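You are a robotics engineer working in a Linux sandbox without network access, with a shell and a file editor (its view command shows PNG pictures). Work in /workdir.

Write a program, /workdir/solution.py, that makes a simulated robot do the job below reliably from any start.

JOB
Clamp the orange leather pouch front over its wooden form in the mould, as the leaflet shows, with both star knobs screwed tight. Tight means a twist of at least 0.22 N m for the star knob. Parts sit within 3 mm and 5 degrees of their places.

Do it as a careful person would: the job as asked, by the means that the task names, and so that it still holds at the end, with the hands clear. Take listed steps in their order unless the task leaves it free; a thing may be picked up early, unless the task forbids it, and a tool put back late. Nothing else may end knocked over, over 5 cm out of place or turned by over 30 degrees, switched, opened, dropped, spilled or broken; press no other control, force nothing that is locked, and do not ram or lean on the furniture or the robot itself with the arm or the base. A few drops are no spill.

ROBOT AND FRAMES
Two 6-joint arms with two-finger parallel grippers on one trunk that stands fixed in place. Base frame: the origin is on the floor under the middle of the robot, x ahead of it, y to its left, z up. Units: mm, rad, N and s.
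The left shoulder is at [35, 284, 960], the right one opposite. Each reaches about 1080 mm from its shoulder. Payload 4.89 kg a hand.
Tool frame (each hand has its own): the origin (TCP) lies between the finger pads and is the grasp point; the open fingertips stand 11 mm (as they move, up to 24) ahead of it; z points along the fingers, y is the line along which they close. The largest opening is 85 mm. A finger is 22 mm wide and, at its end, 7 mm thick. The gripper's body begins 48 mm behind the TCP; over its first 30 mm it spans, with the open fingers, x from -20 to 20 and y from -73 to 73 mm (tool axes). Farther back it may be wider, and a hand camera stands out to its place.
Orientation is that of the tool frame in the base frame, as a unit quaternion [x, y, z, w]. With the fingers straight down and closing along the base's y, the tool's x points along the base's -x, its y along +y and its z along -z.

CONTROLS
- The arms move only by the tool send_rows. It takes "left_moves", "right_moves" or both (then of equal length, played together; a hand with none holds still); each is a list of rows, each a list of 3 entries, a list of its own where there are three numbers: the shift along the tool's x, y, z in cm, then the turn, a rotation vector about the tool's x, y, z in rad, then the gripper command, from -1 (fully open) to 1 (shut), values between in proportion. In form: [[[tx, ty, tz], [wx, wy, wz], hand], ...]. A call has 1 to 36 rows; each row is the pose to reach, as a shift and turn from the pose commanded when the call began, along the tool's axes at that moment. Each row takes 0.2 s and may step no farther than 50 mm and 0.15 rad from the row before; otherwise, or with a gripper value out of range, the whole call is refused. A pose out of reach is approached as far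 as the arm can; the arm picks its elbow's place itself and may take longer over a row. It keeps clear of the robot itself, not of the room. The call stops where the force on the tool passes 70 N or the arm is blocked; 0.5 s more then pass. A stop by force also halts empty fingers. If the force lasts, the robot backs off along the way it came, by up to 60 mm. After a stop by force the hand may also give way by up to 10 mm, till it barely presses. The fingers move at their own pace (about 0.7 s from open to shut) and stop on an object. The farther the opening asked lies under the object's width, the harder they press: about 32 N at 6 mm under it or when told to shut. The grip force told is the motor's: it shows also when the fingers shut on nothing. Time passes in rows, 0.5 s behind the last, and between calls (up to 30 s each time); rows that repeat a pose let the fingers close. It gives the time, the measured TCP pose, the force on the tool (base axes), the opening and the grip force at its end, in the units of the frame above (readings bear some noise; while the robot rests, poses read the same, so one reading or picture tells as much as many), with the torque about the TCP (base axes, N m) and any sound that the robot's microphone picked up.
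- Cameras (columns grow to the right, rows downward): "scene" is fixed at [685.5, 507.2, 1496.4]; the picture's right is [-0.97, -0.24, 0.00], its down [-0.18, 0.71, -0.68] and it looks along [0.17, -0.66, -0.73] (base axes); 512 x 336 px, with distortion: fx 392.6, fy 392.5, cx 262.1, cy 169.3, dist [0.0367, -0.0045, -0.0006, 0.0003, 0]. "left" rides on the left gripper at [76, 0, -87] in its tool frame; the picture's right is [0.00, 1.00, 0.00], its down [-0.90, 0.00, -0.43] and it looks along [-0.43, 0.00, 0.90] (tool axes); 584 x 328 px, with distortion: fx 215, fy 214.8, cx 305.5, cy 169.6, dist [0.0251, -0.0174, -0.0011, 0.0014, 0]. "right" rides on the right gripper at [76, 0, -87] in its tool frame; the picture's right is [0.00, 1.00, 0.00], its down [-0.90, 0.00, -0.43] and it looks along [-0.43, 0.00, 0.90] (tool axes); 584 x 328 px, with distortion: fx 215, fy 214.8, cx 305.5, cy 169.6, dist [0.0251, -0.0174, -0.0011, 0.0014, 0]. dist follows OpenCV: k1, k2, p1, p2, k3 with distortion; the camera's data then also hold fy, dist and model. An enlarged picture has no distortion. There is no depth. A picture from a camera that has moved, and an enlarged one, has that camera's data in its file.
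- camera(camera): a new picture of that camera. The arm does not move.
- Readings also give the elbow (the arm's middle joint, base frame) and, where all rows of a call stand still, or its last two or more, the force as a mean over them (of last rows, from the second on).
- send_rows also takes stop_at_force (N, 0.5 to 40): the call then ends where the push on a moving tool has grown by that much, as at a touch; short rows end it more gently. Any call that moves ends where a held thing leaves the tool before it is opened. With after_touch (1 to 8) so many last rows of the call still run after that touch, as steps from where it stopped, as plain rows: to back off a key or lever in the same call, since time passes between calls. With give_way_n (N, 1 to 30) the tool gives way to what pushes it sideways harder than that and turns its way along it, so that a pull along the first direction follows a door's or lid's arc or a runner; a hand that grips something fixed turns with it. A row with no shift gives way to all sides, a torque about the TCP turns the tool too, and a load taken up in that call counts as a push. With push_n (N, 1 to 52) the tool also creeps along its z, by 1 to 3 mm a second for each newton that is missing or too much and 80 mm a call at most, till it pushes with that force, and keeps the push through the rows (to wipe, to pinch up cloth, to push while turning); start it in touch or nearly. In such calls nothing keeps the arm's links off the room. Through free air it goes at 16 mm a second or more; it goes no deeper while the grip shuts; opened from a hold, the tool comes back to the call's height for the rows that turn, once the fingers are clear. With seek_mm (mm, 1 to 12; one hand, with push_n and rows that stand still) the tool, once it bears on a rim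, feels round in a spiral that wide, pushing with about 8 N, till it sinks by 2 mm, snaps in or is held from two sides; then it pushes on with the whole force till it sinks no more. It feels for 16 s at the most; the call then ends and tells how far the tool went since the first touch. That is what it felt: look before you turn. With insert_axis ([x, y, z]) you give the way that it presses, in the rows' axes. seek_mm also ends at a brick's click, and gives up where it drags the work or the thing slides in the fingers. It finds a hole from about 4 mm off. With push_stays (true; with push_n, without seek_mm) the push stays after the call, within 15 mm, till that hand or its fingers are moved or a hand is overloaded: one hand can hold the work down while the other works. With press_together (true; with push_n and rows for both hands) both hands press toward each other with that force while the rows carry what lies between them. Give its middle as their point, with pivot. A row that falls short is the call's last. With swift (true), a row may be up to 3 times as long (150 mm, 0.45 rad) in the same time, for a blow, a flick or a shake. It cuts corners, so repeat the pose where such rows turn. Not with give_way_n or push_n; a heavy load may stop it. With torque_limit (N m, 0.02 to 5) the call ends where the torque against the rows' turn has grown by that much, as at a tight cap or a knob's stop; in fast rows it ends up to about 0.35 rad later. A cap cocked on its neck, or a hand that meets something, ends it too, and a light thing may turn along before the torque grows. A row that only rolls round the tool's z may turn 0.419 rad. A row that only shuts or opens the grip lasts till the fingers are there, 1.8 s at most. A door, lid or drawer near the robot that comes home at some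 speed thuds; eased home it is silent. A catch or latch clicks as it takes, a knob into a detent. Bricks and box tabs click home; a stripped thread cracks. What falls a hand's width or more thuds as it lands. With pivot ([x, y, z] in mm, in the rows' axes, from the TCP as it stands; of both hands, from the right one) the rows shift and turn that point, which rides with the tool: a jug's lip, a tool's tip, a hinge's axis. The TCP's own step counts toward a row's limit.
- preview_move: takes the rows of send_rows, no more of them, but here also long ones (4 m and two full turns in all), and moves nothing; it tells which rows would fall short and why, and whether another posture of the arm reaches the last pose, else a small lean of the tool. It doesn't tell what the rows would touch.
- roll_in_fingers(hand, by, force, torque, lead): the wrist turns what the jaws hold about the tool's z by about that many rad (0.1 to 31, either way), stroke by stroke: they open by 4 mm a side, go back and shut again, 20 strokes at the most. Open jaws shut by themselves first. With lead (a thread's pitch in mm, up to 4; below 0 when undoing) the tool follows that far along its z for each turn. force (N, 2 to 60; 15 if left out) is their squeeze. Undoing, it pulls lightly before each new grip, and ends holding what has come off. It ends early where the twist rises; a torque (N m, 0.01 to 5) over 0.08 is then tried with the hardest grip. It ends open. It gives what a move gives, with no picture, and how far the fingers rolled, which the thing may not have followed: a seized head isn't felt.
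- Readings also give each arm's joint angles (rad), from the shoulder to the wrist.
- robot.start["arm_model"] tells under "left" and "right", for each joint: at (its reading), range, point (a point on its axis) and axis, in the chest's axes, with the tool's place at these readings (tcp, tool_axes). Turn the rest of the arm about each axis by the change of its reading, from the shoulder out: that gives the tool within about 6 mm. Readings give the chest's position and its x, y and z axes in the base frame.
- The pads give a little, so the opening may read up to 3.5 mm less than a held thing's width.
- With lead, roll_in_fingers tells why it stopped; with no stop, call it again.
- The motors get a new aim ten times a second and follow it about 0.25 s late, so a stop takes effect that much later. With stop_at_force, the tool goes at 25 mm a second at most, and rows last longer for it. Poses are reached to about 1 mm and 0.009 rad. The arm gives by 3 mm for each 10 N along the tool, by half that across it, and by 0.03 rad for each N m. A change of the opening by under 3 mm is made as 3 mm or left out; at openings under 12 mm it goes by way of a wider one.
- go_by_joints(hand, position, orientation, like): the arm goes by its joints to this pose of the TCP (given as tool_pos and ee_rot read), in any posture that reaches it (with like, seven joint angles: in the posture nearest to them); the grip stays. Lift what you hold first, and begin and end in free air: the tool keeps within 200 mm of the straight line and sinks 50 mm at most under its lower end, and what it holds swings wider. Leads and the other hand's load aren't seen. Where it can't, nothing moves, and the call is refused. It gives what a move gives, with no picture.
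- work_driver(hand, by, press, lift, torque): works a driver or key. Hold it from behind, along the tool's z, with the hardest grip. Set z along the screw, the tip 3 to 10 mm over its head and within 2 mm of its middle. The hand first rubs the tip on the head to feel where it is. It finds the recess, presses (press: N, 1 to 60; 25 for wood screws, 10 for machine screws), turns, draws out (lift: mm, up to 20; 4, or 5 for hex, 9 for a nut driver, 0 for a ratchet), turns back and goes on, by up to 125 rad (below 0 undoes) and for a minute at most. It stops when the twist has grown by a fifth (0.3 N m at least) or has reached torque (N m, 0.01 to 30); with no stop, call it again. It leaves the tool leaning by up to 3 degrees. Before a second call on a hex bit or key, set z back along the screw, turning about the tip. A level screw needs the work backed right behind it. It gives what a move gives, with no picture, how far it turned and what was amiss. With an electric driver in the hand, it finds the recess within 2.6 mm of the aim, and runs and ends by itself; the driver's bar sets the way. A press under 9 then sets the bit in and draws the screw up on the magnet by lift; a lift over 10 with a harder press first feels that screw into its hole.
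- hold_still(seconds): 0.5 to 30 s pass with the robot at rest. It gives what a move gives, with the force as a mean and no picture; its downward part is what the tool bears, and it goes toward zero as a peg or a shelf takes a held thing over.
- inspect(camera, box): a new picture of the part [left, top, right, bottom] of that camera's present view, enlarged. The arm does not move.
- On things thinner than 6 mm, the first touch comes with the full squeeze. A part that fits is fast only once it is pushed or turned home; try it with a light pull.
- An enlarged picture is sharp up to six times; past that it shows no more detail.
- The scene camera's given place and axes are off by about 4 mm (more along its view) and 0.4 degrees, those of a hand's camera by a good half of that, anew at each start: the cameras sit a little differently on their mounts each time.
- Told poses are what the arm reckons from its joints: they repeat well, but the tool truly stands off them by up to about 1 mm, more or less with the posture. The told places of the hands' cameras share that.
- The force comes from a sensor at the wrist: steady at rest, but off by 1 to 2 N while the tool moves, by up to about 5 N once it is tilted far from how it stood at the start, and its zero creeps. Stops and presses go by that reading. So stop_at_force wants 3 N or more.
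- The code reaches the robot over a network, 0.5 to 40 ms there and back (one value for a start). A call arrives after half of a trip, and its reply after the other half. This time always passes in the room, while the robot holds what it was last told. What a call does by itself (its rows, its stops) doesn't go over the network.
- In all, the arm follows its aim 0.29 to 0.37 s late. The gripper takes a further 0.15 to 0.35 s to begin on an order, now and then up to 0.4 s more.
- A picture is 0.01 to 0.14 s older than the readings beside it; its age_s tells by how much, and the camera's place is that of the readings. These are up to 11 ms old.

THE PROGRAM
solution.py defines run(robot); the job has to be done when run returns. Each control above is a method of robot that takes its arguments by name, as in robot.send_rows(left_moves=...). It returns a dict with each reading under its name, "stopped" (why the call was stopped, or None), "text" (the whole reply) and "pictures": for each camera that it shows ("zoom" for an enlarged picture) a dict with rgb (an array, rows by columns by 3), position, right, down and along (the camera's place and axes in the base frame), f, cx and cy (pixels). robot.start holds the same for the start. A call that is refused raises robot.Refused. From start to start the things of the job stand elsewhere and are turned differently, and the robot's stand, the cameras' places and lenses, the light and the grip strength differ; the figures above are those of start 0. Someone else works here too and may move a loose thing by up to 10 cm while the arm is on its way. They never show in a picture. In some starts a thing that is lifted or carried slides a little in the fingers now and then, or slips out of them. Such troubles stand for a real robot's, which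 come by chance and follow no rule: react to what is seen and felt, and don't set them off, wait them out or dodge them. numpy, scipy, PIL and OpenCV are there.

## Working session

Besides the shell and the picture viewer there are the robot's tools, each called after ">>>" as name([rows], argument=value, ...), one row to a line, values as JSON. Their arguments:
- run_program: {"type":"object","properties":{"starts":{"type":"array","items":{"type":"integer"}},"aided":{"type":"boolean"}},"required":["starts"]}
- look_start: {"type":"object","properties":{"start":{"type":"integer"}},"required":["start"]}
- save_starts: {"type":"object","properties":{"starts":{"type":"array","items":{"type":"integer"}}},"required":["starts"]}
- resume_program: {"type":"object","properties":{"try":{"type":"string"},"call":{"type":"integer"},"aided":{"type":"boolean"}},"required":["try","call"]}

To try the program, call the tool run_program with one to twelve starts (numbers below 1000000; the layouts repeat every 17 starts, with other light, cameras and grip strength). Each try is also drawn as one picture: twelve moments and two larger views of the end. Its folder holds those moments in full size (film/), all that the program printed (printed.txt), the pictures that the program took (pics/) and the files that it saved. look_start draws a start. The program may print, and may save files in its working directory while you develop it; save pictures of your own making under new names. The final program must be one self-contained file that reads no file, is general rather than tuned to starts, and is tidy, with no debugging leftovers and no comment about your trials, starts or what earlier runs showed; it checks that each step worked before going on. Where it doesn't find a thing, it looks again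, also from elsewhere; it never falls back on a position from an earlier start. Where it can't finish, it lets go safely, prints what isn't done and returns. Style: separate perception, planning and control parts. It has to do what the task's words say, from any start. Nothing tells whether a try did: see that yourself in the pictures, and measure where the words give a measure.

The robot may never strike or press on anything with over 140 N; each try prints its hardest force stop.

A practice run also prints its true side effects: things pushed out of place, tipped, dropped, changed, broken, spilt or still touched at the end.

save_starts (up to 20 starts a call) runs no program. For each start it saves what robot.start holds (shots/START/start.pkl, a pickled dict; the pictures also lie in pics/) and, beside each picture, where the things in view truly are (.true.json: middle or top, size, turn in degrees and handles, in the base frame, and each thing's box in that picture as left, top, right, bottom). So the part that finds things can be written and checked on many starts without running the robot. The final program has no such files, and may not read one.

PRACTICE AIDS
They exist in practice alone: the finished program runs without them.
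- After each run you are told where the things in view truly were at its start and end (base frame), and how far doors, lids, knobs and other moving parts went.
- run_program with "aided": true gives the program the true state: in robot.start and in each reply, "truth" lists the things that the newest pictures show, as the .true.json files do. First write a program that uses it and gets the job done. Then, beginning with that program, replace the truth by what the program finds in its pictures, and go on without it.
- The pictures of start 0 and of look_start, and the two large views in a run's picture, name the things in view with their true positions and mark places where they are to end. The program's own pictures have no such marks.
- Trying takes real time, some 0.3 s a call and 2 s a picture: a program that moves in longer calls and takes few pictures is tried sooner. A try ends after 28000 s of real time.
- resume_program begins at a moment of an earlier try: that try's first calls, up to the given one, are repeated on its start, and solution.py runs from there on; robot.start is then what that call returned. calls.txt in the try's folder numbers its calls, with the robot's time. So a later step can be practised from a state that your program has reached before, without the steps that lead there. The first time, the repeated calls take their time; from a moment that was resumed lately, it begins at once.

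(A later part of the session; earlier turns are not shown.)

```bash
cd /workdir; cat src/2_perception.py
```

```text
# ======================================================================================
# Perception
# ======================================================================================

MAP_CELL = 2.5
WORK_AREA = (400.0, -700.0, 1150.0, 700.0)  # x and y, from and to, of what the arms can work on

# How far a pose may stray from its guess: along and about the part's x, y and z.
LYING_FLAT = (10, 10, 10, 0.002, 0.002, 0.2)
LYING_ANYHOW = (10, 10, 10, 0.2, 0.2, 0.2)
ON_KNOWN_LEVEL = (10, 10, 0.15, 0.002, 0.002, 0.3)
SLIDING = (10, 10, 0.001, 1e-5, 1e-5, 1e-5)
IN_FINGERS = (5, 4, 5, 0.06, 0.1, 0.15)
ON_STUD = (3, 3, 5, 0.005, 0.005, 0.3)
CAMERA_MOUNT = (4, 4, 4, 0.003, 0.003, 0.005)


def camera_pose(picture):
    axes = np.column_stack([picture["right"], picture["down"], picture["along"]])
    return make_pose(picture["position"], Rotation.from_matrix(axes).as_matrix())


class View:
    """An undistorted picture of a hand camera, with where the camera and the tool stood."""

    def __init__(self, picture, camera, tool, opening):
        self.image = picture["rgb"].astype(np.float32)
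        self.shape = self.image.shape[:2]
        self.focal = picture["f"]
        self.centre = np.array([picture["cx"], picture["cy"]]) - 0.5
        self.camera, self.tool = camera, tool
        self.eye = camera[:3, 3]
        self.gripper = self.mask([apply(tool, solid) for solid in finger_solids(opening)], margin=1.5)

    def project(self, points):
        local = (points - self.eye) @ self.camera[:3, :3]
        return self.centre + self.focal * local[..., :2] / np.maximum(local[..., 2:], 1.0)

    def scale_at(self, point):
        """Pixels to the mm at a point."""
        return self.focal / max((point - self.eye) @ self.camera[:3, 2], 1.0)

    def along_sight(self, pose, height, pivot):
        """The pose lifted by height, its point pivot staying on its line of sight."""
        sight = apply(pose, pivot) - self.eye
        return shift(*(sight * height / sight[2])) @ pose

    def point_at(self, pixel, z):
        """The point at height z that a pixel shows."""
        sight = self.camera[:3, :3] @ np.r_[(pixel - self.centre) / self.focal, 1.0]
        return self.eye + sight * (z - self.eye[2]) / sight[2]

    def mask(self, solids, margin=0.0):
        """The pixels that convex solids cover, with a margin in mm."""
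        mask = np.zeros(self.shape, np.uint8)
        for solid in solids:
            outline = cv2.convexHull(np.clip(self.project(solid), -4000, 4000).round().astype(np.int32))
            cv2.fillConvexPoly(mask, outline, 1)
            if margin:
                width = min(2 * margin * self.scale_at(solid.mean(0)), 60)
                cv2.polylines(mask, [outline], True, 1, max(1, round(width)))
        return mask.astype(bool)

    @cached_property
    def colours(self):
        """The material that each pixel shows. The green mat sets white balance and exposure."""
        logs = np.log(cv2.GaussianBlur(self.image, (0, 0), 0.8) + 4)
        red, blue, bright = logs[..., 0] - logs[..., 1], logs[..., 2] - logs[..., 1], logs[..., 1]
        green = (red < -0.1) & (red + blue < -0.35) & (bright > 3.6) & ~self.gripper
        if green.mean() > 0.03:
            red = red - np.median(red[green]) - 0.37
            blue = blue - np.median(blue[green]) - 0.2
            bright = bright - np.percentile(bright[green], 60)
        else:
            bright = bright - math.log(90)
        return np.select(
            [self.gripper,
             (red < -0.15) & (red + blue < -0.3) & (bright > -1.1),
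             red > 0.48,
             (red > 0.06) & ((blue < -0.42) | ((blue < -0.2) & (bright > 0.15))),
             (red < 0.2) & (bright < -0.3),
             (np.abs(red) < 0.16) & (blue > -0.2)],
            [HIDDEN, MAT, LEATHER, WOOD, DARK, METAL], OTHER).astype(np.uint8)

    def colour_map(self, area, z, cell=MAP_CELL):
        """The materials seen on the level plane at height z; rows run along y, columns along x."""
        xs, ys = np.meshgrid(np.arange(area[0], area[2], cell), np.arange(area[1], area[3], cell))
        pixels = self.project(np.dstack([xs, ys, np.full_like(xs, z)])).astype(np.float32)
        return cv2.remap(self.colours, pixels, None, cv2.INTER_NEAREST, borderValue=HIDDEN)


def find_mat_height(left, right):
    """The height at which two views agree best on what is mat and what is not."""
    def agreement(z):
        maps = [view.colour_map(WORK_AREA, z, cell=6.0) for view in (left, right)]
        seen = (maps[0] != HIDDEN) & (maps[1] != HIDDEN)
        a, b = ((colours == MAT) & seen for colours in maps)
        return (a & b).sum() / ((a | b).sum() + 50)

    lowest_eye = min(left.eye[2], right.eye[2])
    return max(np.arange(lowest_eye - 650, lowest_eye - 200, 4.0), key=agreement)


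def bare_mat(views, z):
    """Map of the work area: where the mat lies bare in the views."""
    maps = np.array([view.colour_map(WORK_AREA, z) for view in views])
    bare = (maps == MAT).any(0) & ((maps == MAT) | (maps == HIDDEN)).all(0)
    count, patches, stats, _ = cv2.connectedComponentsWithStats(bare.astype(np.uint8), connectivity=4)
    areas = stats[1:, cv2.CC_STAT_AREA]
    return np.isin(patches, 1 + np.flatnonzero(areas > 0.2 * areas.max())) if count > 1 else bare


def mat_outline(bare):
    """Corners of the mat, or None where too little of it shows."""
    cells = np.argwhere(bare)[:, ::-1] * MAP_CELL + WORK_AREA[:2]
    return cv2.boxPoints(cv2.minAreaRect(cells.astype(np.float32))) if len(cells) > 4000 else None


def footprint_filter(part, yaw):
    """A kernel that rewards the part's colour on its footprint and punishes it just outside."""
    half = math.ceil((np.linalg.norm(part.size[:2]) / 2 + 16) / MAP_CELL)
    inside = np.zeros((2 * half + 1,) * 2, np.uint8)
    for solid in placed(part, turn(z=yaw)):
        cv2.fillConvexPoly(inside, cv2.convexHull((solid[:, :2] / MAP_CELL + half).round().astype(np.int32)), 1)
    away = cv2.distanceTransform(1 - inside, cv2.DIST_L2, 3) * MAP_CELL
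    border = np.where(away < 16, np.minimum(away, 8), 0)
    return (inside / inside.sum() - border / border.sum()).astype(np.float32)


def spot(view, part, z, outline, ignore=()):
    """Rough level poses, likeliest first, of what looks like the part on or at the mat.

    Which end is which stays open. z is the height that the part is taken to stand on, and
    pixels of the colours in ignore count neither for nor against it.
    """
    area = (*(outline.min(0) - 150), *(outline.max(0) + 150))
    colours = view.colour_map(area, z + 0.6 * part.size[2])
    evidence = np.where(np.isin(colours, (HIDDEN, *ignore)), 0.3, colours == part.colour).astype(np.float32)
    yaws = np.arange(36 if part.symmetry == 1 else 1) * math.pi / 36
    scores = np.array([cv2.filter2D(evidence, -1, footprint_filter(part, yaw)) for yaw in yaws])
    best, found = scores.max(0), []
    for _ in range(12):
        row, column = np.unravel_index(best.argmax(), best.shape)
        if best[row, column] < 0.33:
            break
        x, y = area[0] + column * MAP_CELL, area[1] + row * MAP_CELL
        if cv2.pointPolygonTest(outline, (float(x), float(y)), True) > -30:
            found.append(level(x, y, z, yaws[scores[:, row, column].argmax()]))
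        cv2.circle(best, (int(column), int(row)), round(0.4 * part.size[0] / MAP_CELL) + 4, 0, -1)
    return found


def find_edges(view, colour, pixels, normals, printed, span):
    """How far along its normal an edge lies from each pixel, and how strong that edge is.

    Edges that have the given colour on one of their sides are preferred.
    """
    step = 0.5 if span < 5 else 1.0
    arm = round(2 / step)
    count = math.ceil(span / step) + 1
    offsets = np.arange(-count - arm, count + arm + 1) * step
    line = pixels[:, None] + offsets[:, None] * normals[:, None]
    sideways = (normals[:, ::-1] * (1, -1))[:, None]
    profiles = sum(cv2.remap(view.image, (line + k * sideways).astype(np.float32), None, cv2.INTER_CUBIC,
                             borderMode=cv2.BORDER_REPLICATE) for k in (-1.2, 0, 1.2)) / 3

    def at(k):
        return profiles[:, arm + k:profiles.shape[1] - arm + k]

    rise = np.linalg.norm(at(arm) + at(arm // 2) - at(-arm) - at(-arm // 2), axis=2) / 2
    strengths = np.where(printed[:, None], 2 * (np.minimum(at(arm), at(-arm)) - at(0)).mean(2), rise)
    before, here, after = strengths[:, :-2], strengths[:, 1:-1], strengths[:, 2:]
    offsets = offsets[arm + 1:-arm - 1]
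    own = cv2.remap(view.colours, line.astype(np.float32), None, cv2.INTER_NEAREST) == colour
    preference = np.where(own[:, 1:-2 * arm - 1] | own[:, 2 * arm + 1:-1], 1.0, 0.35)
    peaks = np.where((here >= before) & (here > after), np.maximum(here, 0), 0)
    scores = np.sqrt(peaks) * preference * np.exp(-0.5 * (offsets / span) ** 2)
    pick = np.arange(len(pixels)), scores.argmax(1)
    bend = np.minimum(before[pick] - 2 * here[pick] + after[pick], -1e-6)
    return offsets[pick[1]] + step * np.clip((before[pick] - after[pick]) / (2 * bend), -1, 1), peaks[pick]


@dataclass
class Fit:
    pose: np.ndarray
    support: float  # share of the part's edges in view that the picture confirms
    in_view: float  # share of the part's edges that are in view


def edges_in_view(view, part, pose, hidden):
    """The part's edge points that the view can show, with their pixels and normals there."""
    seen = [rim.seen_from(apply(inverse(pose), view.eye)) for rim in part.rims]
    points, tangents = (np.vstack(arrays) for arrays in zip(*seen))
    printed = np.concatenate([np.full(len(p), rim.printed) for rim, (p, _) in zip(part.rims, seen)])
    pixels = view.project(apply(pose, points))
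    along = unit(view.project(apply(pose, points + 0.1 * tangents)) - pixels)
    shown = ((pixels > 3) & (pixels < np.array(view.shape[::-1]) - 4)).all(1)
    shown[shown] = ~hidden[tuple(pixels[shown].round().astype(int).T[::-1])]
    return points[shown], pixels[shown], along[shown, ::-1] * (1, -1), printed[shown], shown.mean()


def fit_edges(view, part, guess, freedom, hidden, span=6.0):
    """Move the part from its guessed pose until its edges lie on those of the picture.

    Edges are sought up to span mm away at first, then ever nearer.
    """
    pose, weak = guess, 10.0
    scale = view.scale_at(apply(guess, part.middle))
    stiffness = 1 / np.square(freedom)
    for reach in [s for s in (9, 9, 6, 6, 4, 2.5, 1.5, 1, 0.7) if s <= span]:
        reach = max(reach * scale, 1.5)
        points, pixels, normals, printed, _ = edges_in_view(view, part, pose, hidden)
        if len(points) < 12:
            return Fit(pose, 0.0, 0.0)
        offsets, strengths = find_edges(view, part.colour, pixels, normals, printed, reach)
        local = apply(inverse(view.camera) @ pose, points)
        pull = np.c_[normals, -(normals * local[:, :2]).sum(1) / local[:, 2]] * view.focal / local[:, 2:]
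        pull = pull @ view.camera[:3, :3].T @ pose[:3, :3]
        slopes = np.c_[pull, np.cross(points, pull)]
        strayed = inverse(guess) @ pose
        strayed = np.r_[strayed[:3, 3], rotation_of(strayed)]
        change, tolerance = np.zeros(6), max(reach / 4, 0.5)
        for width in (3 * tolerance, 1.5 * tolerance, tolerance, tolerance):
            weights = (strengths > weak) / (1 + ((offsets - slopes @ change) / width) ** 2) ** 2
            weighted = slopes.T * weights / (2 * tolerance) ** 2
            change = np.linalg.solve(weighted @ slopes + np.diag(stiffness), weighted @ offsets - stiffness * strayed)
        pose = pose @ shift(*change[:3]) @ turn(*change[3:])
    points, pixels, normals, printed, in_view = edges_in_view(view, part, pose, hidden)
    if len(points) < 12:
        return Fit(pose, 0.0, 0.0)
    tolerance = max(0.5 * scale, 1.0)
    offsets, strengths = find_edges(view, part.colour, pixels, normals, printed, 1.5 * tolerance)
    return Fit(pose, float(np.mean((np.abs(offsets) < tolerance) & (strengths > weak))), in_view)


def best_fit(view, part, guesses, freedom, hidden, span=6.0, enough=2.0):
    """The best supported fit from several guesses; the first that is good enough ends the search."""
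    best = Fit(np.eye(4), -1.0, 0.0)
    for guess in guesses:
        fit = fit_edges(view, part, guess, freedom, hidden, span)
        if fit.support > best.support:
            best = fit
        if best.support >= enough:
            break
    return best


def colour_share(view, part, pose, hidden):
    """How much of the part's outline in the picture has the part's colour."""
    covered = view.mask(placed(part, pose)) & ~hidden
    return float((view.colours[covered] == part.colour).mean()) if covered.any() else 0.0


def is_convincing(view, part, fit, hidden, support=0.7):
    return fit.support >= support and fit.in_view >= 0.25 and colour_share(view, part, fit.pose, hidden) > 0.45


def turned_variants(part, pose):
    """The poses that a rough sighting cannot tell apart."""
    if part.symmetry == 1:
        return [pose, pose @ HALF_TURN]
    return [pose @ turn(z=k * math.tau / part.symmetry / 3) for k in range(3)]


def slab_guesses(view, part, guess, mat_z):
    """Poses to try for a flat part near guess: lying level, and propped up on something."""
    variants = turned_variants(part, guess)
    lifts = [mat_z + height - guess[2, 3] for height in (0, 10, BASE_TOP, KNOB_SEAT, STUD_TOP)]
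    leans = [turn(), *(turn(x=a) for a in (0.25, -0.25)), *(turn(y=a) for a in (0.2, -0.2))]
    return variants, [view.along_sight(pose, lift, part.middle) @ lean
                      for lean in leans for lift in lifts for pose in variants]


def dark_patch(view, point):
    """The middle pixel of the dark patch that shows most near a point, or None."""
    near = view.mask([point + block((-12, 12), (-12, 12), (0,))])
    kernel = np.ones((2 * round(view.scale_at(point)) + 1,) * 2, np.uint8)
    _, patches = cv2.connectedComponents(cv2.morphologyEx((view.colours == DARK).astype(np.uint8), cv2.MORPH_OPEN, kernel))
    counts = np.bincount(patches[near], minlength=2)[1:]
    if counts.max() <= 0.15 * near.sum():
        return None
    moments = cv2.moments(cv2.convexHull(cv2.findNonZero((patches == 1 + counts.argmax()).astype(np.uint8))))
    return np.array([moments["m10"], moments["m01"]]) / max(moments["m00"], 1.0)


def knob_guesses(view, guess, mat_z):
    """Poses to try for a knob near guess: upright on a known level, and anyhow."""
    pixel = dark_patch(view, apply(guess, (0, 0, KNOB_HEAD)))
    if pixel is None:
        return [], []

    def at_patch(pose, floor):
        head = apply(resting(KNOB, pose, floor), (0, 0, KNOB_HEAD))
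        return shift(*view.point_at(pixel, head[2])) @ pose @ shift(z=-KNOB_HEAD)

    on_mat = guess[2, 3] < mat_z + 8 or is_toppled(KNOB, guess)
    upright = turned_variants(KNOB, turn(z=yaw_of(guess)))
    standing = [] if on_mat else turned_variants(KNOB, levelled(guess))
    standing += [at_patch(pose, mat_z) for pose in upright]
    if on_mat:
        standing += [shift(*guess[:2, 3], mat_z) @ pose for pose in upright]
    rests = [*upright, *(pose @ POINTING_DOWN for pose in upright),
             *(turn(z=k * math.pi / 6) @ turn(y=tilt) for tilt in (math.pi / 2, 1.0, 0.35) for k in range(12))]
    return standing, [guess, *(at_patch(pose, mat_z + floor) for floor in (0, KNOB_SEAT) for pose in rests)]


def measure_lying(view, part, guess, mat_z):
    """The pose of a part that lies near guess, level, propped up on something or toppled; else None."""
    hidden = view.gripper
    if part is KNOB:
        (level_guesses, others), freedom, sure = knob_guesses(view, guess, mat_z), ON_KNOWN_LEVEL, 0.88
    else:
        (level_guesses, others), freedom, sure = slab_guesses(view, part, guess, mat_z), LYING_FLAT, 0.8
    fit = best_fit(view, part, level_guesses, freedom, hidden, span=9, enough=0.97)
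    if fit.support < sure:
        other = best_fit(view, part, others, LYING_ANYHOW, hidden, span=9, enough=sure + 0.07)
        if other.support > fit.support + 0.05:
            fit = best_fit(view, part, turned_variants(part, other.pose), LYING_ANYHOW, hidden)
    elif part is not KNOB:
        fit = fit_edges(view, part, fit.pose, LYING_ANYHOW, hidden, span=1.5)
    if not is_convincing(view, part, fit, hidden, sure - 0.1):
        return None
    return levelled(fit.pose) if tilt_of(fit.pose) < 0.025 else fit.pose


def measure_stud(view, guess, covers):
    """The pose of the stud that stands within a few mm of guess, in a mounted frame; else None."""
    hidden = view.gripper | view.mask(covers, margin=0.7)
    guesses = [guess @ shift(x, y) for x, y in itertools.product((0, 2.5, -2.5), repeat=2)]
    fit = best_fit(view, STUD, guesses, SLIDING, hidden, span=2.5, enough=0.97)
    top = view.mask([apply(fit.pose, extruded(circle_outline(0, 6), [(0, STUD_TOP)]))])
    if fit.support > 0.75 and fit.in_view > 0.6 and top.any() and (view.colours[top] != WOOD).mean() > 0.7:
        return fit.pose
    return None


def measure_held(view, part, expected):
    """The pose in the tool frame of the part in the fingers, which may have slid or turned; else None."""
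    pads = shift(z=14)
    spun = [expected] if part is not KNOB else turned_variants(KNOB, expected)

    def slid(alongs, downs, pitches):
        return [view.tool @ shift(x, 0, z) @ pads @ turn(y=pitch) @ inverse(pads) @ pose
                for pitch, x, z, pose in itertools.product(pitches, alongs, downs, spun)]

    fit = best_fit(view, part, slid((0, 5, -5), (0, 4, 8, 12), (0,)), IN_FINGERS, view.gripper, span=4, enough=0.96)
    if fit.support < 0.85:
        guesses = [fit.pose, *slid((0, 7, -7, 15, -15), (0, 6, 12), (0, 0.15, -0.15, 0.35, -0.35))]
        fit = best_fit(view, part, guesses, IN_FINGERS, view.gripper, span=4, enough=0.9)
    if not is_convincing(view, part, fit, view.gripper, 0.65):
        return None
    return nearest_alike(part, inverse(view.tool) @ fit.pose, expected)


def measure_turned_knob(view, expected):
    """The pose in the tool frame of a knob between the fingers that has been turned on its stud; else None."""
    guesses = [view.tool @ pose @ shift(z=-sunk) for sunk in (1.5, 5) for pose in turned_variants(KNOB, expected)]
    fit = best_fit(view, KNOB, guesses, ON_STUD, view.gripper, span=4, enough=0.97)
    return inverse(view.tool) @ fit.pose if is_convincing(view, KNOB, fit, view.gripper, 0.6) else None


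def measure_mount(view):
    """Where the camera truly sits in the tool frame, from the open finger pads; else None."""
    offsets = sorted(itertools.product((0, 3, -3, 6, -6), repeat=3), key=np.linalg.norm)[:60]
    nothing = np.zeros(view.shape, bool)
    fit = best_fit(view, OPEN_PADS, [view.tool @ shift(*offset) for offset in offsets], CAMERA_MOUNT, nothing,
                   span=2.5, enough=0.95)
    return inverse(fit.pose) @ view.camera if fit.support > 0.75 else None
```

```bash
cd /workdir; cat src/3_planning.py src/4_control.py
```

```text
# ======================================================================================
# Planning
# ======================================================================================

JAW_MARGIN = 14.0    # how much wider than a part the jaws open round it
CARRY_MARGIN = 16.0  # how far a carried part passes over the highest thing on the mat


class Reach:
    """Closed-form reach of one arm, in the posture that it starts in."""

    MAX_STRETCH = 0.994
    ROLL_MARGIN = 0.12

    def __init__(self, model, chest, tool):
        points, axes = apply(chest, model["point"]), np.array(model["axis"]) @ chest[:3, :3].T
        normal, fingers = axes[1], tool[:3, 2]
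        self.shoulder = np.r_[points[0, :2], points[1, 2]]
        self.length = sum(np.linalg.norm(np.cross(points[b] - points[a], normal)) for a, b in ((1, 3), (3, 4)))
        self.side_offset = (points[5] - points[0]) @ normal
        self.hand_length = (tool[:3, 3] - points[5]) @ fingers
        self.wrist_offset = (tool[:3, 3] - points[4]) @ unit(np.cross(normal, fingers))
        self.roll_sign = np.sign(axes[6] @ fingers)
        self.roll_limit = min(np.abs(model["range"][6])) - self.ROLL_MARGIN
        self.roll_zero = 0.0
        self.roll_zero = model["at"][6] - self.posture(tool)[1]

    def posture(self, tool):
        """How far the arm is stretched (1 is straight), and the angle of its last joint."""
        wrist = tool[:3, 3] - self.hand_length * tool[:3, 2] - self.shoulder
        bearing = math.atan2(wrist[1], wrist[0]) + math.acos(np.clip(self.side_offset / math.hypot(*wrist[:2]), -1, 1))
        normal = np.array([math.cos(bearing), math.sin(bearing), 0.0])
        link = unit(np.cross(normal, tool[:3, 2]))
        stretch = np.linalg.norm(wrist - self.side_offset * normal - self.wrist_offset * link) / self.length
        roll = self.roll_sign * math.atan2(-link @ tool[:3, 1], link @ tool[:3, 0])
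        return stretch, wrap(roll + self.roll_zero)

    def allows(self, tool):
        stretch, roll = self.posture(tool)
        return stretch < self.MAX_STRETCH and abs(roll) < self.roll_limit

    def nearest(self, tool):
        """The pose, drawn towards the shoulder and rolled as far as needed to be within reach."""
        inward = np.r_[unit(self.shoulder[:2] - tool[:2, 3]), 0.0]
        for _ in range(100):
            stretch, roll = self.posture(tool)
            if stretch >= self.MAX_STRETCH:
                tool = shift(*(4 * inward)) @ tool
            elif abs(roll) >= self.roll_limit:
                tool = tool @ turn(z=-0.05 * self.roll_sign * np.sign(roll))
            else:
                break
        return tool

    def path(self, start, goal):
        """The straight way to goal, as a function of the share gone, and the angle turned on it.

        The hand rolls the way round that its last joint has room for.
        """
        step = inverse(start) @ goal
        tip_axis = np.cross((0, 0, 1), step[:3, 2])
        tip = unit(tip_axis) * math.atan2(np.linalg.norm(tip_axis), step[2, 2])
        roll = yaw_of(inverse(turn(*tip)) @ step)
        joint_roll = self.roll_sign * (self.posture(goal)[1] - self.posture(start)[1])
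        roll += math.tau * round((joint_roll - roll) / math.tau)

        def pose_at(share):
            return start @ shift(*(share * step[:3, 3])) @ turn(*(share * tip)) @ turn(z=share * roll)

        return pose_at, math.hypot(np.linalg.norm(tip), roll)


def grasp_pose(part, x, y, heading, lean):
    """The tool's pose in the part's frame; it leans about the line along which the jaws close."""
    tips = shift(x, y, part.tip_height + 11 * abs(math.sin(lean)))
    return tips @ turn(z=heading) @ POINTING_DOWN @ turn(y=lean) @ shift(z=-tip_reach(part.grip_width))


def knob_grasp(pose, tool):
    """The upright grasp of a knob at pose for which the tool keeps its heading."""
    return grasp_pose(KNOB, 0, 0, yaw_of(tool @ inverse(POINTING_DOWN)) - yaw_of(pose), 0.0)


def grasp_options(part, into_mould):
    """All grasps of a part, each with its cost. Upright grasps in the middle are cheapest."""
    if part is KNOB:
        headings = [(k * math.pi / 6, 0.2 * (k % 2)) for k in range(12)]
    else:
        headings = [(0.0, 0.0), (math.pi, 0.0)]
    if into_mould and part in (KNOB, FRAME):
        leans = (0.0,)
    else:
        leans = (0.0, 0.2, -0.2, 0.4, -0.4)
    return [(grasp_pose(part, x, y, heading, lean), place_cost + heading_cost + 5 * abs(lean))
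            for x, y, place_cost in part.grip_places for heading, heading_cost in headings for lean in leans]


def finger_clearance(tool, opening, obstacles):
    """How near the open fingers come to the obstacles, (part, pose) pairs, on their way down."""
    pieces = finger_solids(opening)[:4]
    points = np.vstack([(piece[:, None] + piece[None]).reshape(-1, 3) / 2 for piece in pieces])
    points = apply(tool, np.unique(points, axis=0))
    points = np.vstack([points + (0, 0, height) for height in (0, 12, 24, 36)])
    clearance = 20.0
    for part, pose in obstacles:
        if flat_distance(pose, tool) < part.size[0] / 2 + 110:
            local = apply(inverse(pose), points)
            clearance = min(clearance, *((local @ f[:, :3].T + f[:, 3]).max(1).min() for f in part.faces))
    return clearance


@dataclass
class Transfer:
    side: str
    grasp: np.ndarray  # the tool's pose in the part's frame
    goal: np.ndarray
    cost: float
    into_mould: bool


class Planner:
    """Chooses hands, grasps and resting places, given what lies where."""

    def __init__(self, reaches, obstacles, mat_z):
        self.reaches, self.obstacles, self.mat_z = reaches, obstacles, mat_z
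        self.carry_z = CARRY_MARGIN + max([mat_z + STUD_TOP] + [height_range(*thing)[1] for thing in obstacles])

    def reach_cost(self, side, pose, grasp):
        """The cost of holding a part at pose and at carrying height over it; None if out of reach."""
        reach, tool = self.reaches[side], pose @ grasp
        over = raised(tool, max(self.carry_z - pose[2, 3], 0.0))
        if not (reach.allows(tool) and reach.allows(over)):
            return None
        return 60 * max(reach.posture(over)[0] - 0.98, 0.0)

    def transfer(self, part, pose, goals, into_mould, sides=("left", "right")):
        """The cheapest way for one hand to bring the part from pose to one of the goals, or None."""
        options = []
        for grasp, grasp_cost in grasp_options(part, into_mould):
            picks = {side: cost for side in sides if (cost := self.reach_cost(side, pose, grasp)) is not None}
            if not picks:
                continue
            clearance = finger_clearance(pose @ grasp, part.grip_width + JAW_MARGIN, self.obstacles)
            crowding = 0.5 * max(5 - clearance, 0.0) + 8 * (clearance < 0)
            for (side, pick_cost), goal in itertools.product(picks.items(), goals):
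                place_cost = self.reach_cost(side, goal, grasp)
                if place_cost is not None:
                    rolls = [self.reaches[side].posture(end @ grasp)[1] for end in (pose, goal)]
                    rolling = 0.25 * abs(rolls[1] - rolls[0]) + 0.04 * (abs(rolls[0]) + abs(rolls[1]))
                    cost = grasp_cost + crowding + pick_cost + place_cost + rolling
                    options.append(Transfer(side, grasp, goal, cost, into_mould))
        return min(options, key=lambda option: option.cost, default=None)

    def free_places(self, part, bare):
        """Level poses at which the part and the fingers round it fit on the bare mat."""
        room = cv2.distanceTransform(bare.astype(np.uint8), cv2.DIST_L2, 5) * MAP_CELL
        radius = max(part.size[1] / 2 + 10, part.grip_width / 2 + 26)
        spine = np.linspace(-1, 1, 7)[:, None] * (part.size[0] / 2 - 0.35 * part.size[1], 0, 0)
        cells = np.argwhere(room[::8, ::8] > radius)[:, ::-1] * 8 * MAP_CELL + WORK_AREA[:2]
        places = []
        for (x, y), k in itertools.product(cells, range(8 if part.symmetry == 1 else 1)):
            pose = level(x, y, self.mat_z, k * math.pi / 4)
            columns, rows = ((apply(pose, spine)[:, :2] - WORK_AREA[:2]) / MAP_CELL).round().astype(int).T
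            if room[rows.clip(0, room.shape[0] - 1), columns.clip(0, room.shape[1] - 1)].min() > radius:
                places.append(pose)
        return places

    def relay(self, part, pose, seats, bare):
        """A transfer to a free place on the mat from which a hand can bring the part to its seat."""
        def remoteness(place):
            detour = flat_distance(place, pose) + flat_distance(place, seats[0])
            return 0.3 * detour + max(np.linalg.norm(place[:3, 3] - r.shoulder) for r in self.reaches.values())

        options = []
        for place in sorted(self.free_places(part, bare), key=remoteness)[:60:3]:
            first = self.transfer(part, pose, [place], into_mould=False)
            second = first and self.transfer(part, place, seats, into_mould=True)
            if second:
                options.append((first.cost + second.cost + 0.004 * remoteness(place), first))
        return min(options, key=lambda option: option[0], default=(None, None))[1]


# ======================================================================================
# Control
# ======================================================================================


class Setback(Exception):
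    """A step did not work out; it can be tried afresh."""


class GiveUp(Exception):
    """The job cannot be finished."""


class Arm:
    """One arm with its gripper and its camera."""

    MAX_ROWS = 34

    def __init__(self, robot, side):
        self.robot, self.side = robot, side
        start = robot.start
        self._read(start)
        self.aim = self.pose
        self.jaws = -1.0
        chest = make_pose(start["chest position"], np.transpose(start["chest axes"]))
        self.reach = Reach(start["arm_model"][side], chest, self.pose)
        self.lens = start["pictures"][side]
        self.told_mount = inverse(self.pose) @ camera_pose(self.lens)
        self.mount = self.told_mount

    def _read(self, reply):
        side = self.side
        self.pose = make_pose(reply[f"{side}_tool_pos"], Rotation.from_quat(reply[f"{side}_ee_rot"]).as_matrix())
        self.opening = reply[f"{side}_finger_gap"]
        self.force = np.array(reply[f"{side}_ft_force"])
        self.torque = np.array(reply[f"{side}_wrist_torque"])
        self.stopped = reply["stopped"]

    def _send(self, poses, **options):
        """Play the poses as rows. After a stop the arm's aim is where it has got to."""
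        steps = [inverse(self.aim) @ pose for pose in poses]
        rows = [[(step[:3, 3] / 10).tolist(), rotation_of(step).tolist(), self.jaws] for step in steps]
        self._read(self.robot.send_rows(**{f"{self.side}_moves": rows}, **options))
        self.aim = self.pose if self.stopped or "push_n" in options else poses[-1]
        if self.stopped and "left the tool" in self.stopped:
            raise Setback("the part slipped out of the fingers")

    def move(self, goal, speed=180.0, turn_speed=0.45):
        """Go to goal through free air, easing in and out."""
        pose_at, angle = self.reach.path(self.aim, goal)
        length = distance(self.aim, goal)
        rows = max(length / speed, angle / turn_speed) / 0.2
        legs = max(1, math.ceil(max(rows / (self.MAX_ROWS - 4), angle / 3.0)))
        count = math.ceil(rows / legs) + 2
        ramp = np.minimum(np.minimum(np.arange(count) + 1, count - np.arange(count)), 2.0)
        for leg in range(legs):
            shares = (leg + np.r_[np.cumsum(ramp) / ramp.sum(), 1.0]) / legs
            self._send([pose_at(share) for share in shares])
            if self.stopped:
                raise Setback(f"the {self.side} hand was stopped on its way")
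        if distance(self.pose, goal) > 6 or angle_between(self.pose, goal) > 0.06:
            self.aim = self.pose
            raise Setback(f"the {self.side} hand fell short of its pose")
        if length > 50:
            # Rows count from the robot's own aim, which readings show only through the joints' scatter.
            self.aim = self.reach.path(goal, self.pose)[0](0.25)

    def feel_towards(self, goal, force, step=3.0):
        """Go slowly towards goal; tells whether the tool met something on the way."""
        start, way = self.aim, goal[:3, 3] - self.aim[:3, 3]
        pose_at, _ = self.reach.path(start, goal)
        count = min(max(1, math.ceil(distance(start, goal) / step)), self.MAX_ROWS)
        self._send([pose_at((k + 1) / count) for k in range(count)], stop_at_force=force)
        if self.stopped and "on the row's line" in self.stopped:
            self.aim = pose_at((self.pose[:3, 3] - start[:3, 3]) @ way / (way @ way))
        return bool(self.stopped)

    def seek_down(self, force, radius):
        """Feel round in a spiral for the way down, then push on."""
        down = (self.aim[:3, :3].T @ (0, 0, -1)).tolist()
        self._send([self.aim] * 4, push_n=force, seek_mm=radius, insert_axis=down)

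    def set_opening(self, opening):
        self.jaws = float(np.clip(1 - 2 * opening / FULL_OPENING, -1, 1))
        self._send([self.aim] * 2)

    def holds(self, part):
        return self.jaws > 0.99 and abs(self.opening - part.grip_width) < 4.5

    def rise_to(self, z):
        if self.aim[2, 3] < z - 1:
            self.move(self.reach.nearest(raised(self.aim, z - self.aim[2, 3])), speed=120.0)

    def screw(self, angle, torque):
        """Turn what is between the jaws down its thread; tells whether the torque was reached."""
        self._read(self.robot.roll_in_fingers(hand=self.side, by=angle, torque=torque,
                                              lead=math.copysign(THREAD_PITCH, angle)))
        tight = "torque asked for" in (self.stopped or "")
        self.aim, self.jaws = self.pose, 1 - 2 * self.opening / FULL_OPENING
        if self.opening < KNOB.grip_width + 8:
            self.set_opening(KNOB.grip_width + JAW_MARGIN)
        return tight

    def picture(self, points=None, margin=12.0):
        """The camera's whole view, or the view enlarged round points with a margin in mm."""
        limits = np.array(self.lens["rgb"].shape[1::-1])
        low, high = np.zeros(2), limits
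        if points is not None:
            local = apply(inverse(self.pose @ self.mount), points)
            depth = np.maximum(local[:, 2:], 20.0)
            pixels = (self.lens["cx"], self.lens["cy"]) + self.lens["f"] * local[:, :2] / depth
            border = self.lens["f"] * margin / depth
            low = np.clip((pixels - border).min(0), 0, limits - limits // 6)
            high = np.clip((pixels + border).max(0), low + limits // 6, limits)
        shot = self.robot.inspect(camera=self.side, box=[int(v) for v in (*low, *high)])["pictures"]["zoom"]
        tool = camera_pose(shot) @ inverse(self.told_mount)
        return View(shot, tool @ self.mount, tool, self.opening)

    def picture_of(self, part, pose, margin=18.0):
        return self.picture(apply(pose, part.corners), margin)

    def calibrate(self):
        """Find the camera's true place on the hand, unless that is known. The jaws must be fully open."""
        if self.mount is self.told_mount:
            mount = measure_mount(self.picture_of(OPEN_PADS, self.pose, margin=8.0))
            self.mount = self.mount if mount is None else mount
```

```bash
cd /workdir; cat src/5_job.py
```

```text
# ======================================================================================
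# The job
# ======================================================================================

TRAVEL_HEIGHT = 115.0  # of the TCP over the mat while the hand is empty
HOVER_HEIGHT = 54.0    # of a part's underside over the mat before it goes into the mould
SNUG_HEIGHT = 34.0     # of a knob's underside over the mat, just short of pressing on the frame
TIGHTENING_TORQUE = 0.4
MAX_SETBACKS = 30
PART_COUNTS = {FRAME: 1, POUCH: 1, FORM: 1, KNOB: 2}
OTHER_SIDE = {"left": "right", "right": "left"}

# Places of the left hand: x, y, z, heading and lean.
VANTAGES = ((630, 200, 1130, 0.0, -0.2), (760, 300, 1060, 0.0, 0.1), (700, 170, 1080, -1.2, 0.0),
            (520, 260, 1100, 0.0, 0.1))
PARKING = (470, 430, 1020, 0.0, 0.0)


def station(side, x, y, z, heading, lean):
    """A tool pose that is given for the left hand, mirrored for the right one."""
    sign = 1 if side == "left" else -1
    return level(x, sign * y, z, sign * heading) @ POINTING_DOWN @ turn(y=lean)


@dataclass(eq=False)
class Thing:
    part: Part
    pose: np.ndarray


class Job:
    """Keeps track of what lies where, and takes the leaflet's steps in their order."""

    def __init__(self, robot):
        self.robot = robot
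        self.arms = {side: Arm(robot, side) for side in OTHER_SIDE}
        self.mat_z = self.mat = self.bare = self.base = None
        self.loose = []      # things that lie about
        self.mounted = []    # parts that sit in the mould, from the bottom up
        self.knobs = {}      # for each stud with a knob on it: the hand that works it, and its pose on the base
        # One knob tightened alone would rock the frame up at its other end: (stud, whether to tighten).
        self.screwing = [(0, False), (1, True), (0, True), (1, True)]
        self.carried = None  # the arm, the thing as it lay, and its pose in the tool frame

    # ---- what is known ----

    def knob_seat(self, stud):
        return self.base @ STUDS[stud] @ shift(z=KNOB_SEAT)

    def mould_things(self, base):
        """What stands on the base, as (part, pose) pairs."""
        things = [(STUD, base @ stud) for stud in STUDS] + [(part, base @ SEATS[part]) for part in self.mounted]
        return things + [(KNOB, base @ pose) for _, pose in self.knobs.values()]

    def loose_things(self, without=None):
        return [(thing.part, thing.pose) for thing in self.loose if thing is not without]

    def planner(self, without=None):
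        obstacles = [(BASE, self.base), *self.mould_things(self.base), *self.loose_things(without)]
        return Planner({side: arm.reach for side, arm in self.arms.items()}, obstacles, self.mat_z)

    def missing(self, part):
        in_mould = len(self.knobs) if part is KNOB else self.mounted.count(part)
        return PART_COUNTS[part] - in_mould - sum(thing.part is part for thing in self.loose)

    def is_known(self, part, pose):
        known = self.loose_things() + self.mould_things(self.base)
        return any(other is part and flat_distance(pose, there) < 25 for other, there in known)

    # ---- getting about ----

    def travel(self, arm, goal):
        if self.mat_z is not None:
            arm.rise_to(self.mat_z + TRAVEL_HEIGHT)
        arm.move(arm.reach.nearest(goal), speed=220.0, turn_speed=0.65)

    def go_over(self, arm, tool, height=TRAVEL_HEIGHT):
        self.travel(arm, raised(tool, max(self.mat_z + height - tool[2, 3], 50.0)))

    def park(self, arm):
        goal = station(arm.side, *PARKING)
        if distance(arm.aim, goal) > 10:
            self.travel(arm, goal)

    def take_arm(self, side):
        self.park(self.arms[OTHER_SIDE[side]])
        return self.arms[side]

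    # ---- looking ----

    def survey(self, needed):
        """Look over the mat from one vantage after another till the mould and the needed parts are found."""
        self.loose, mould_found = [], False
        for vantage in VANTAGES:
            for arm in sorted(self.arms.values(), key=lambda arm: abs(arm.aim[1, 3])):
                self.travel(arm, station(arm.side, *vantage))
                arm.set_opening(FULL_OPENING)
                arm.calibrate()
            views = {arm: arm.picture() for arm in self.arms.values()}
            if self.base is None:
                self.mat_z = find_mat_height(*views.values())
                self.mat = mat_outline(bare_mat(views.values(), self.mat_z))
                if self.mat is None:
                    continue
            mould_found = mould_found or any(self.find_mould(arm, view) for arm, view in views.items())
            if mould_found:
                self.bare = bare_mat(views.values(), self.mat_z)
                self.find_parts(views, PART_COUNTS)
                if not any(self.missing(part) for part in needed):
                    return
        lost = [part for part in needed if self.missing(part)] if mould_found else [BASE]
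        raise Setback(f"the {lost[0].name} is not to be seen")

    def find_parts(self, views, parts):
        """Search the views for those of the parts whose places aren't known."""
        for part in parts:
            sightings = [(100 * rank + flat_distance(guess, arm.pose), arm, guess) for arm, view in views.items()
                         for rank, guess in enumerate(spot(view, part, self.mat_z, self.mat)[:5])]
            for _, arm, guess in sorted(sightings, key=lambda sighting: sighting[0]):
                if self.missing(part) and not self.is_known(part, guess):
                    pose = measure_lying(arm.picture_of(part, guess), part, guess, self.mat_z)
                    if pose is not None and not self.is_known(part, pose):
                        self.loose.append(Thing(part, pose))

    def find_mould(self, arm, view):
        """Search the view for the mould; tells whether it was found."""
        part, seat = (FRAME, SEATS[FRAME]) if FRAME in self.mounted else (BASE, shift())
        ignore = (WOOD, LEATHER) if part is BASE else (DARK,)
        for guess in spot(view, part, self.mat_z + seat[2, 3], self.mat, ignore)[:3]:
            guesses = turned_variants(BASE, guess @ inverse(seat))
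            if self.mounted:
                guesses = [min(guesses, key=lambda pose: angle_between(pose, self.base))]
            if self.locate_mould(arm.picture_of(BASE, guesses[0]), guesses, span=9):
                return True
        return False

    def locate_mould(self, view, guesses, span=6.0, covers=()):
        """Measure the mould near one of the guesses; tells whether that worked.

        Once the frame hides the base, the mould is known by the frame.
        """
        framed = FRAME in self.mounted
        part, seat, freedom = (FRAME, SEATS[FRAME], LYING_ANYHOW) if framed else (BASE, shift(), LYING_FLAT)
        for reach in (span, 2.5):
            things = [*self.mould_things(guesses[0]), *self.loose_things(), *covers]
            hidden = view.gripper | view.mask(upper_solids(things, guesses[0] @ seat, part), margin=reach / 2 + 0.5)
            fit = best_fit(view, part, [guess @ seat for guess in guesses], freedom, hidden, reach)
            guesses = [fit.pose @ inverse(seat)]
        x, y, z = guesses[0][:3, 3]
        if not is_convincing(view, part, fit, hidden) or (self.base is not None and abs(z - self.mat_z) > 8):
            return False
        if not framed:
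            self.mat_z = z
        self.base = level(x, y, self.mat_z, yaw_of(fit.pose))
        return True

    def look_at_mould(self, arm, tool):
        """Measure the mould afresh from over this tool pose."""
        self.go_over(arm, tool, TRAVEL_HEIGHT + 20)
        view = arm.picture_of(BASE, self.base)
        if not self.locate_mould(view, [self.base]):
            if not self.find_mould(arm, arm.picture()):
                self.survey(needed=())
            raise Setback("the mould has been moved")

    def look_at_thing(self, arm, thing):
        """Measure a loose thing afresh, and search round about if it has gone from its place."""
        pose = measure_lying(arm.picture_of(thing.part, thing.pose), thing.part, thing.pose, self.mat_z)
        if pose is None:
            self.loose.remove(thing)
            self.find_parts({arm: arm.picture()}, [thing.part])
            raise Setback(f"the {thing.part.name} is no longer where it was")
        thing.pose = nearest_alike(thing.part, pose, thing.pose)

    # ---- carrying ----

    def choose(self, part, seats):
        """A loose part of this kind and the transfer that brings it to a seat, or nearer to one."""
        if not any(thing.part is part for thing in self.loose):
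            self.survey(needed=[part])
        things = [thing for thing in self.loose if thing.part is part]
        plans = [(thing, self.planner(thing).transfer(part, thing.pose, seats, into_mould=True)) for thing in things]
        if not any(transfer for _, transfer in plans):
            plans = [(thing, self.planner(thing).relay(part, thing.pose, seats, self.bare)) for thing in things]
        plans = [plan for plan in plans if plan[1]]
        if not plans:
            raise GiveUp(f"the {part.name} is out of reach")
        return min(plans, key=lambda plan: plan[1].cost)

    def reach_round(self, arm, part, pose, grasp):
        """Bring the open fingers down round a part that has just been measured."""
        arm.set_opening(part.grip_width + JAW_MARGIN)
        arm.move(raised(pose @ grasp, 32), speed=80.0)
        if arm.feel_towards(pose @ grasp, force=8):
            raise Setback(f"the fingers met something on the way down to the {part.name}")

    def pick_up(self, arm, thing, grasp):
        part, planned = thing.part, thing.pose
        self.go_over(arm, planned @ grasp)
        self.look_at_thing(arm, thing)
        if distance(thing.pose, planned) > 12 or angle_between(thing.pose, planned) > 0.15:
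            raise Setback(f"the {part.name} lies otherwise than it did")
        self.reach_round(arm, part, thing.pose, grasp)
        if distance(self.see_in_hand(arm, part, inverse(arm.pose) @ thing.pose), inverse(grasp)) > 4:
            raise Setback(f"the {part.name} is not between the fingers")
        arm.set_opening(0)
        if not arm.holds(part):
            raise Setback(f"the fingers did not get hold of the {part.name}")
        carry_z = self.planner(thing).carry_z
        self.loose.remove(thing)
        self.carried = arm, thing, inverse(grasp)
        arm.rise_to(arm.aim[2, 3] + carry_z - height_range(part, thing.pose)[0])
        self.check_carried()

    def see_in_hand(self, arm, part, expected):
        held = measure_held(arm.picture_of(part, arm.pose @ expected), part, expected)
        if held is None:
            raise Setback(f"the {part.name} is not to be seen in the fingers")
        return held

    def check_carried(self):
        """Make sure of the carried part; gives its pose in the tool frame."""
        arm, thing, held = self.carried
        if not arm.holds(thing.part):
            raise Setback(f"the {thing.part.name} slipped out of the fingers")
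        self.carried = arm, thing, self.see_in_hand(arm, thing.part, held)
        return self.carried[2]

    def carry_over(self, goal):
        """Carry the part in the hand till it hangs over goal, clear of all that lies about."""
        arm, _, held = self.carried
        height = max(self.planner().carry_z - goal[2, 3], 10.0)
        arm.rise_to(arm.aim[2, 3] + goal[2, 3] + height - height_range(self.carried[1].part, arm.aim @ held)[0])
        arm.move(arm.reach.nearest(raised(goal, height) @ inverse(held)))

    def let_go(self, opening):
        arm = self.carried[0]
        self.carried = None
        arm.set_opening(opening)

    def put_down(self, place):
        arm, thing, _ = self.carried
        self.carry_over(place)
        held = self.check_carried()
        arm.move(raised(place, 20) @ inverse(held))
        arm.feel_towards(raised(place, -3) @ inverse(held), force=5)
        self.let_go(thing.part.grip_width + JAW_MARGIN)
        self.loose.append(Thing(thing.part, place))
        arm.rise_to(self.mat_z + TRAVEL_HEIGHT)

    def fetch(self, part, seats_of):
        """Bring a part over its seat; seats_of gives the seats. Gives the arm and the seat in the base's frame."""
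        while True:
            thing, transfer = self.choose(part, seats_of())
            arm = self.take_arm(transfer.side)
            if transfer.into_mould:
                break
            self.pick_up(arm, thing, transfer.grasp)
            self.put_down(transfer.goal)
        seat = inverse(self.base) @ transfer.goal
        self.look_at_mould(arm, transfer.goal @ transfer.grasp)
        self.pick_up(arm, thing, transfer.grasp)
        return arm, seat

    def aim_at_stud(self, seat):
        """The knob's seat, set right by where its stud stands; the frame has some play on the studs."""
        arm, _, held = self.carried
        aside = shift(*(-19 * (self.base @ seat @ inverse(held))[:3, 0]))
        self.carry_over(aside @ self.base @ seat)
        arm.move(aside @ raised(self.base @ seat, HOVER_HEIGHT + 2 - seat[2, 3]) @ inverse(held), speed=60.0)
        guess = self.base @ shift(*seat[:2, 3])
        stud = measure_stud(arm.picture_of(STUD, guess, margin=8.0), guess, placed(KNOB, arm.pose @ held))
        if stud is None:
            raise Setback("the stud is not where it should be")
        return shift(*(inverse(guess) @ stud)[:2, 3]) @ seat

    # ---- assembling ----

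    def lower_into_mould(self, seat, home, deep_enough):
        """Lower the carried part onto its seat till its underside is at height home or it bears on something.

        It has found its way in once it is below deep_enough; both heights count from the mat.
        """
        arm, thing, _ = self.carried

        def tool_at(height):
            return raised(self.base @ seat, height - seat[2, 3]) @ inverse(held)

        def height():
            return (arm.pose @ held)[2, 3] - self.mat_z

        for _ in range(2):
            held = self.carried[2]
            arm.move(tool_at(HOVER_HEIGHT + 4), speed=60.0)
            held = self.check_carried()
            arm.move(tool_at(HOVER_HEIGHT - 2), speed=60.0)
            arm.feel_towards(tool_at(home), force=6)
            if height() > deep_enough:
                arm.seek_down(force=10, radius=4)
            if height() <= deep_enough:
                return held
            arm.rise_to(tool_at(HOVER_HEIGHT + 4)[2, 3])
        raise Setback(f"the {thing.part.name} did not go in")

    def mount(self, part):
        arm, seat = self.fetch(part, lambda: [self.base @ SEATS[part]])
        self.carry_over(self.base @ seat)
        if part is FRAME:
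            # The inner finger has no room beside the pouch, so the frame slides down its studs by itself.
            self.lower_into_mould(seat, home=STUD_TOP - 5, deep_enough=STUD_TOP - 2.5)
            self.let_go(part.grip_width + 6)
        else:
            self.lower_into_mould(seat, home=BASE_TOP - 3, deep_enough=BASE_TOP + 2.5)
            self.let_go(part.grip_width + JAW_MARGIN)
        self.confirm_seat(arm, part)

    def confirm_seat(self, arm, part):
        """Look whether the part sits as it should, and press it home if it stands proud."""
        seat = self.base @ SEATS[part]
        self.go_over(arm, arm.aim, TRAVEL_HEIGHT + 20)
        arm.set_opening(FULL_OPENING)
        pose = measure_lying(arm.picture_of(part, seat), part, seat, self.mat_z)
        if pose is None:
            raise Setback(f"the {part.name} is not to be seen in the mould")
        off = inverse(seat) @ pose
        if flat_distance(pose, seat) < 4 and abs(off[2, 3]) < 3.0 and angle_between(pose, seat) < 0.04:
            self.mounted.append(part)
            return
        self.loose.append(Thing(part, pose))
        raise Setback(f"the {part.name} does not sit right")

    def set_knob(self, stud):
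        arm, seat = self.fetch(KNOB, lambda: [self.knob_seat(stud) @ turn(z=k * math.pi / 6) for k in range(12)])
        held = self.lower_into_mould(self.aim_at_stud(seat), home=KNOB_SEAT, deep_enough=STUD_TOP - 3)
        self.knobs[stud] = arm, levelled(inverse(self.base) @ arm.pose @ held)
        self.let_go(KNOB.grip_width + JAW_MARGIN)

    def go_to_knob(self, stud):
        arm, on_base = self.knobs[stud]
        grasp = knob_grasp(self.base @ on_base, arm.aim)
        if distance(arm.aim, self.base @ on_base @ grasp) > 20:
            self.take_arm(arm.side)
            self.look_at_mould(arm, self.base @ on_base @ grasp)
            guess = self.base @ on_base
            pose = measure_lying(arm.picture_of(KNOB, guess), KNOB, guess, self.mat_z)
            if pose is None or flat_distance(pose, guess) > 5:
                del self.knobs[stud]
                raise Setback("the star knob has come off its stud")
            self.knobs[stud] = arm, levelled(inverse(self.base) @ pose)
            self.reach_round(arm, KNOB, pose, knob_grasp(pose, arm.aim))
        return arm

    def centre_on_knob(self, arm, stud):
        """Bring the open hand in line with the knob between its fingers; gives the knob's height."""
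        expected = inverse(arm.pose) @ self.base @ self.knobs[stud][1]
        held = measure_turned_knob(arm.picture_of(KNOB, arm.pose @ expected), expected)
        if held is None:
            arm.rise_to(self.mat_z + TRAVEL_HEIGHT)
            raise Setback("the star knob is not to be seen in the fingers")
        pose = arm.pose @ held @ shift(z=KNOB_HEAD)
        pose = levelled(pose) @ shift(z=-KNOB_HEAD)
        self.knobs[stud] = arm, inverse(self.base) @ pose
        goal = pose @ knob_grasp(pose, arm.aim)
        if flat_distance(arm.pose, goal) > 0.9 or distance(arm.pose, goal) > 2 or angle_between(arm.pose, goal) > 0.025:
            arm.move(goal, speed=60.0)
        return pose[2, 3] - self.mat_z

    def screw_knob(self):
        """Run the next knob down its stud till it is snug, or screw it tight."""
        stud, tighten = self.screwing[0]
        arm, tight = self.go_to_knob(stud), False
        for _ in range(7):
            height = self.centre_on_knob(arm, stud)
            if height < SNUG_HEIGHT + 1 and (tight or not tighten):
                self.screwing.pop(0)
                return
            if tight:
                arm.screw(-math.tau, TIGHTENING_TORQUE)
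                raise Setback("the star knob jams before it is down")
            tight = arm.screw(31.0 if tighten else min((height - SNUG_HEIGHT) / THREAD_PITCH * math.tau, 31.0),
                              TIGHTENING_TORQUE)
        raise Setback("the star knob does not go down its stud")

    def next_step(self):
        for part in (FORM, POUCH, FRAME):
            if part not in self.mounted:
                return partial(self.mount, part)
        if not self.screwing:
            return None
        stud = self.screwing[0][0]
        return self.screw_knob if stud in self.knobs else partial(self.set_knob, stud)

    def clear_hands(self):
        """Leave both hands open, empty and clear of the work."""
        if self.carried:
            arm, thing, _ = self.carried
            if arm.holds(thing.part):
                self.put_down(thing.pose)
            self.carried = None
        for arm in self.arms.values():
            if arm.jaws > 0.99:
                arm.set_opening(arm.opening + 10)
            if self.mat_z is not None:
                arm.rise_to(self.mat_z + TRAVEL_HEIGHT)

    def carry_out(self):
        for _ in range(MAX_SETBACKS):
            try:
                self.clear_hands()
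                if self.base is None:
                    self.survey(needed=PART_COUNTS)
                while step := self.next_step():
                    step()
                return
            except (Setback, self.robot.Refused) as setback:
                print(f"Trying again: {setback}.")
        raise GiveUp("too much went wrong")


def run(robot):
    job = Job(robot)
    try:
        job.carry_out()
        print("Done: the pouch front is clamped over its form and both star knobs are tight.")
    except GiveUp as reason:
        print(f"Not finished: {reason}.")
    for arm in job.arms.values():
        job.park(arm)
```

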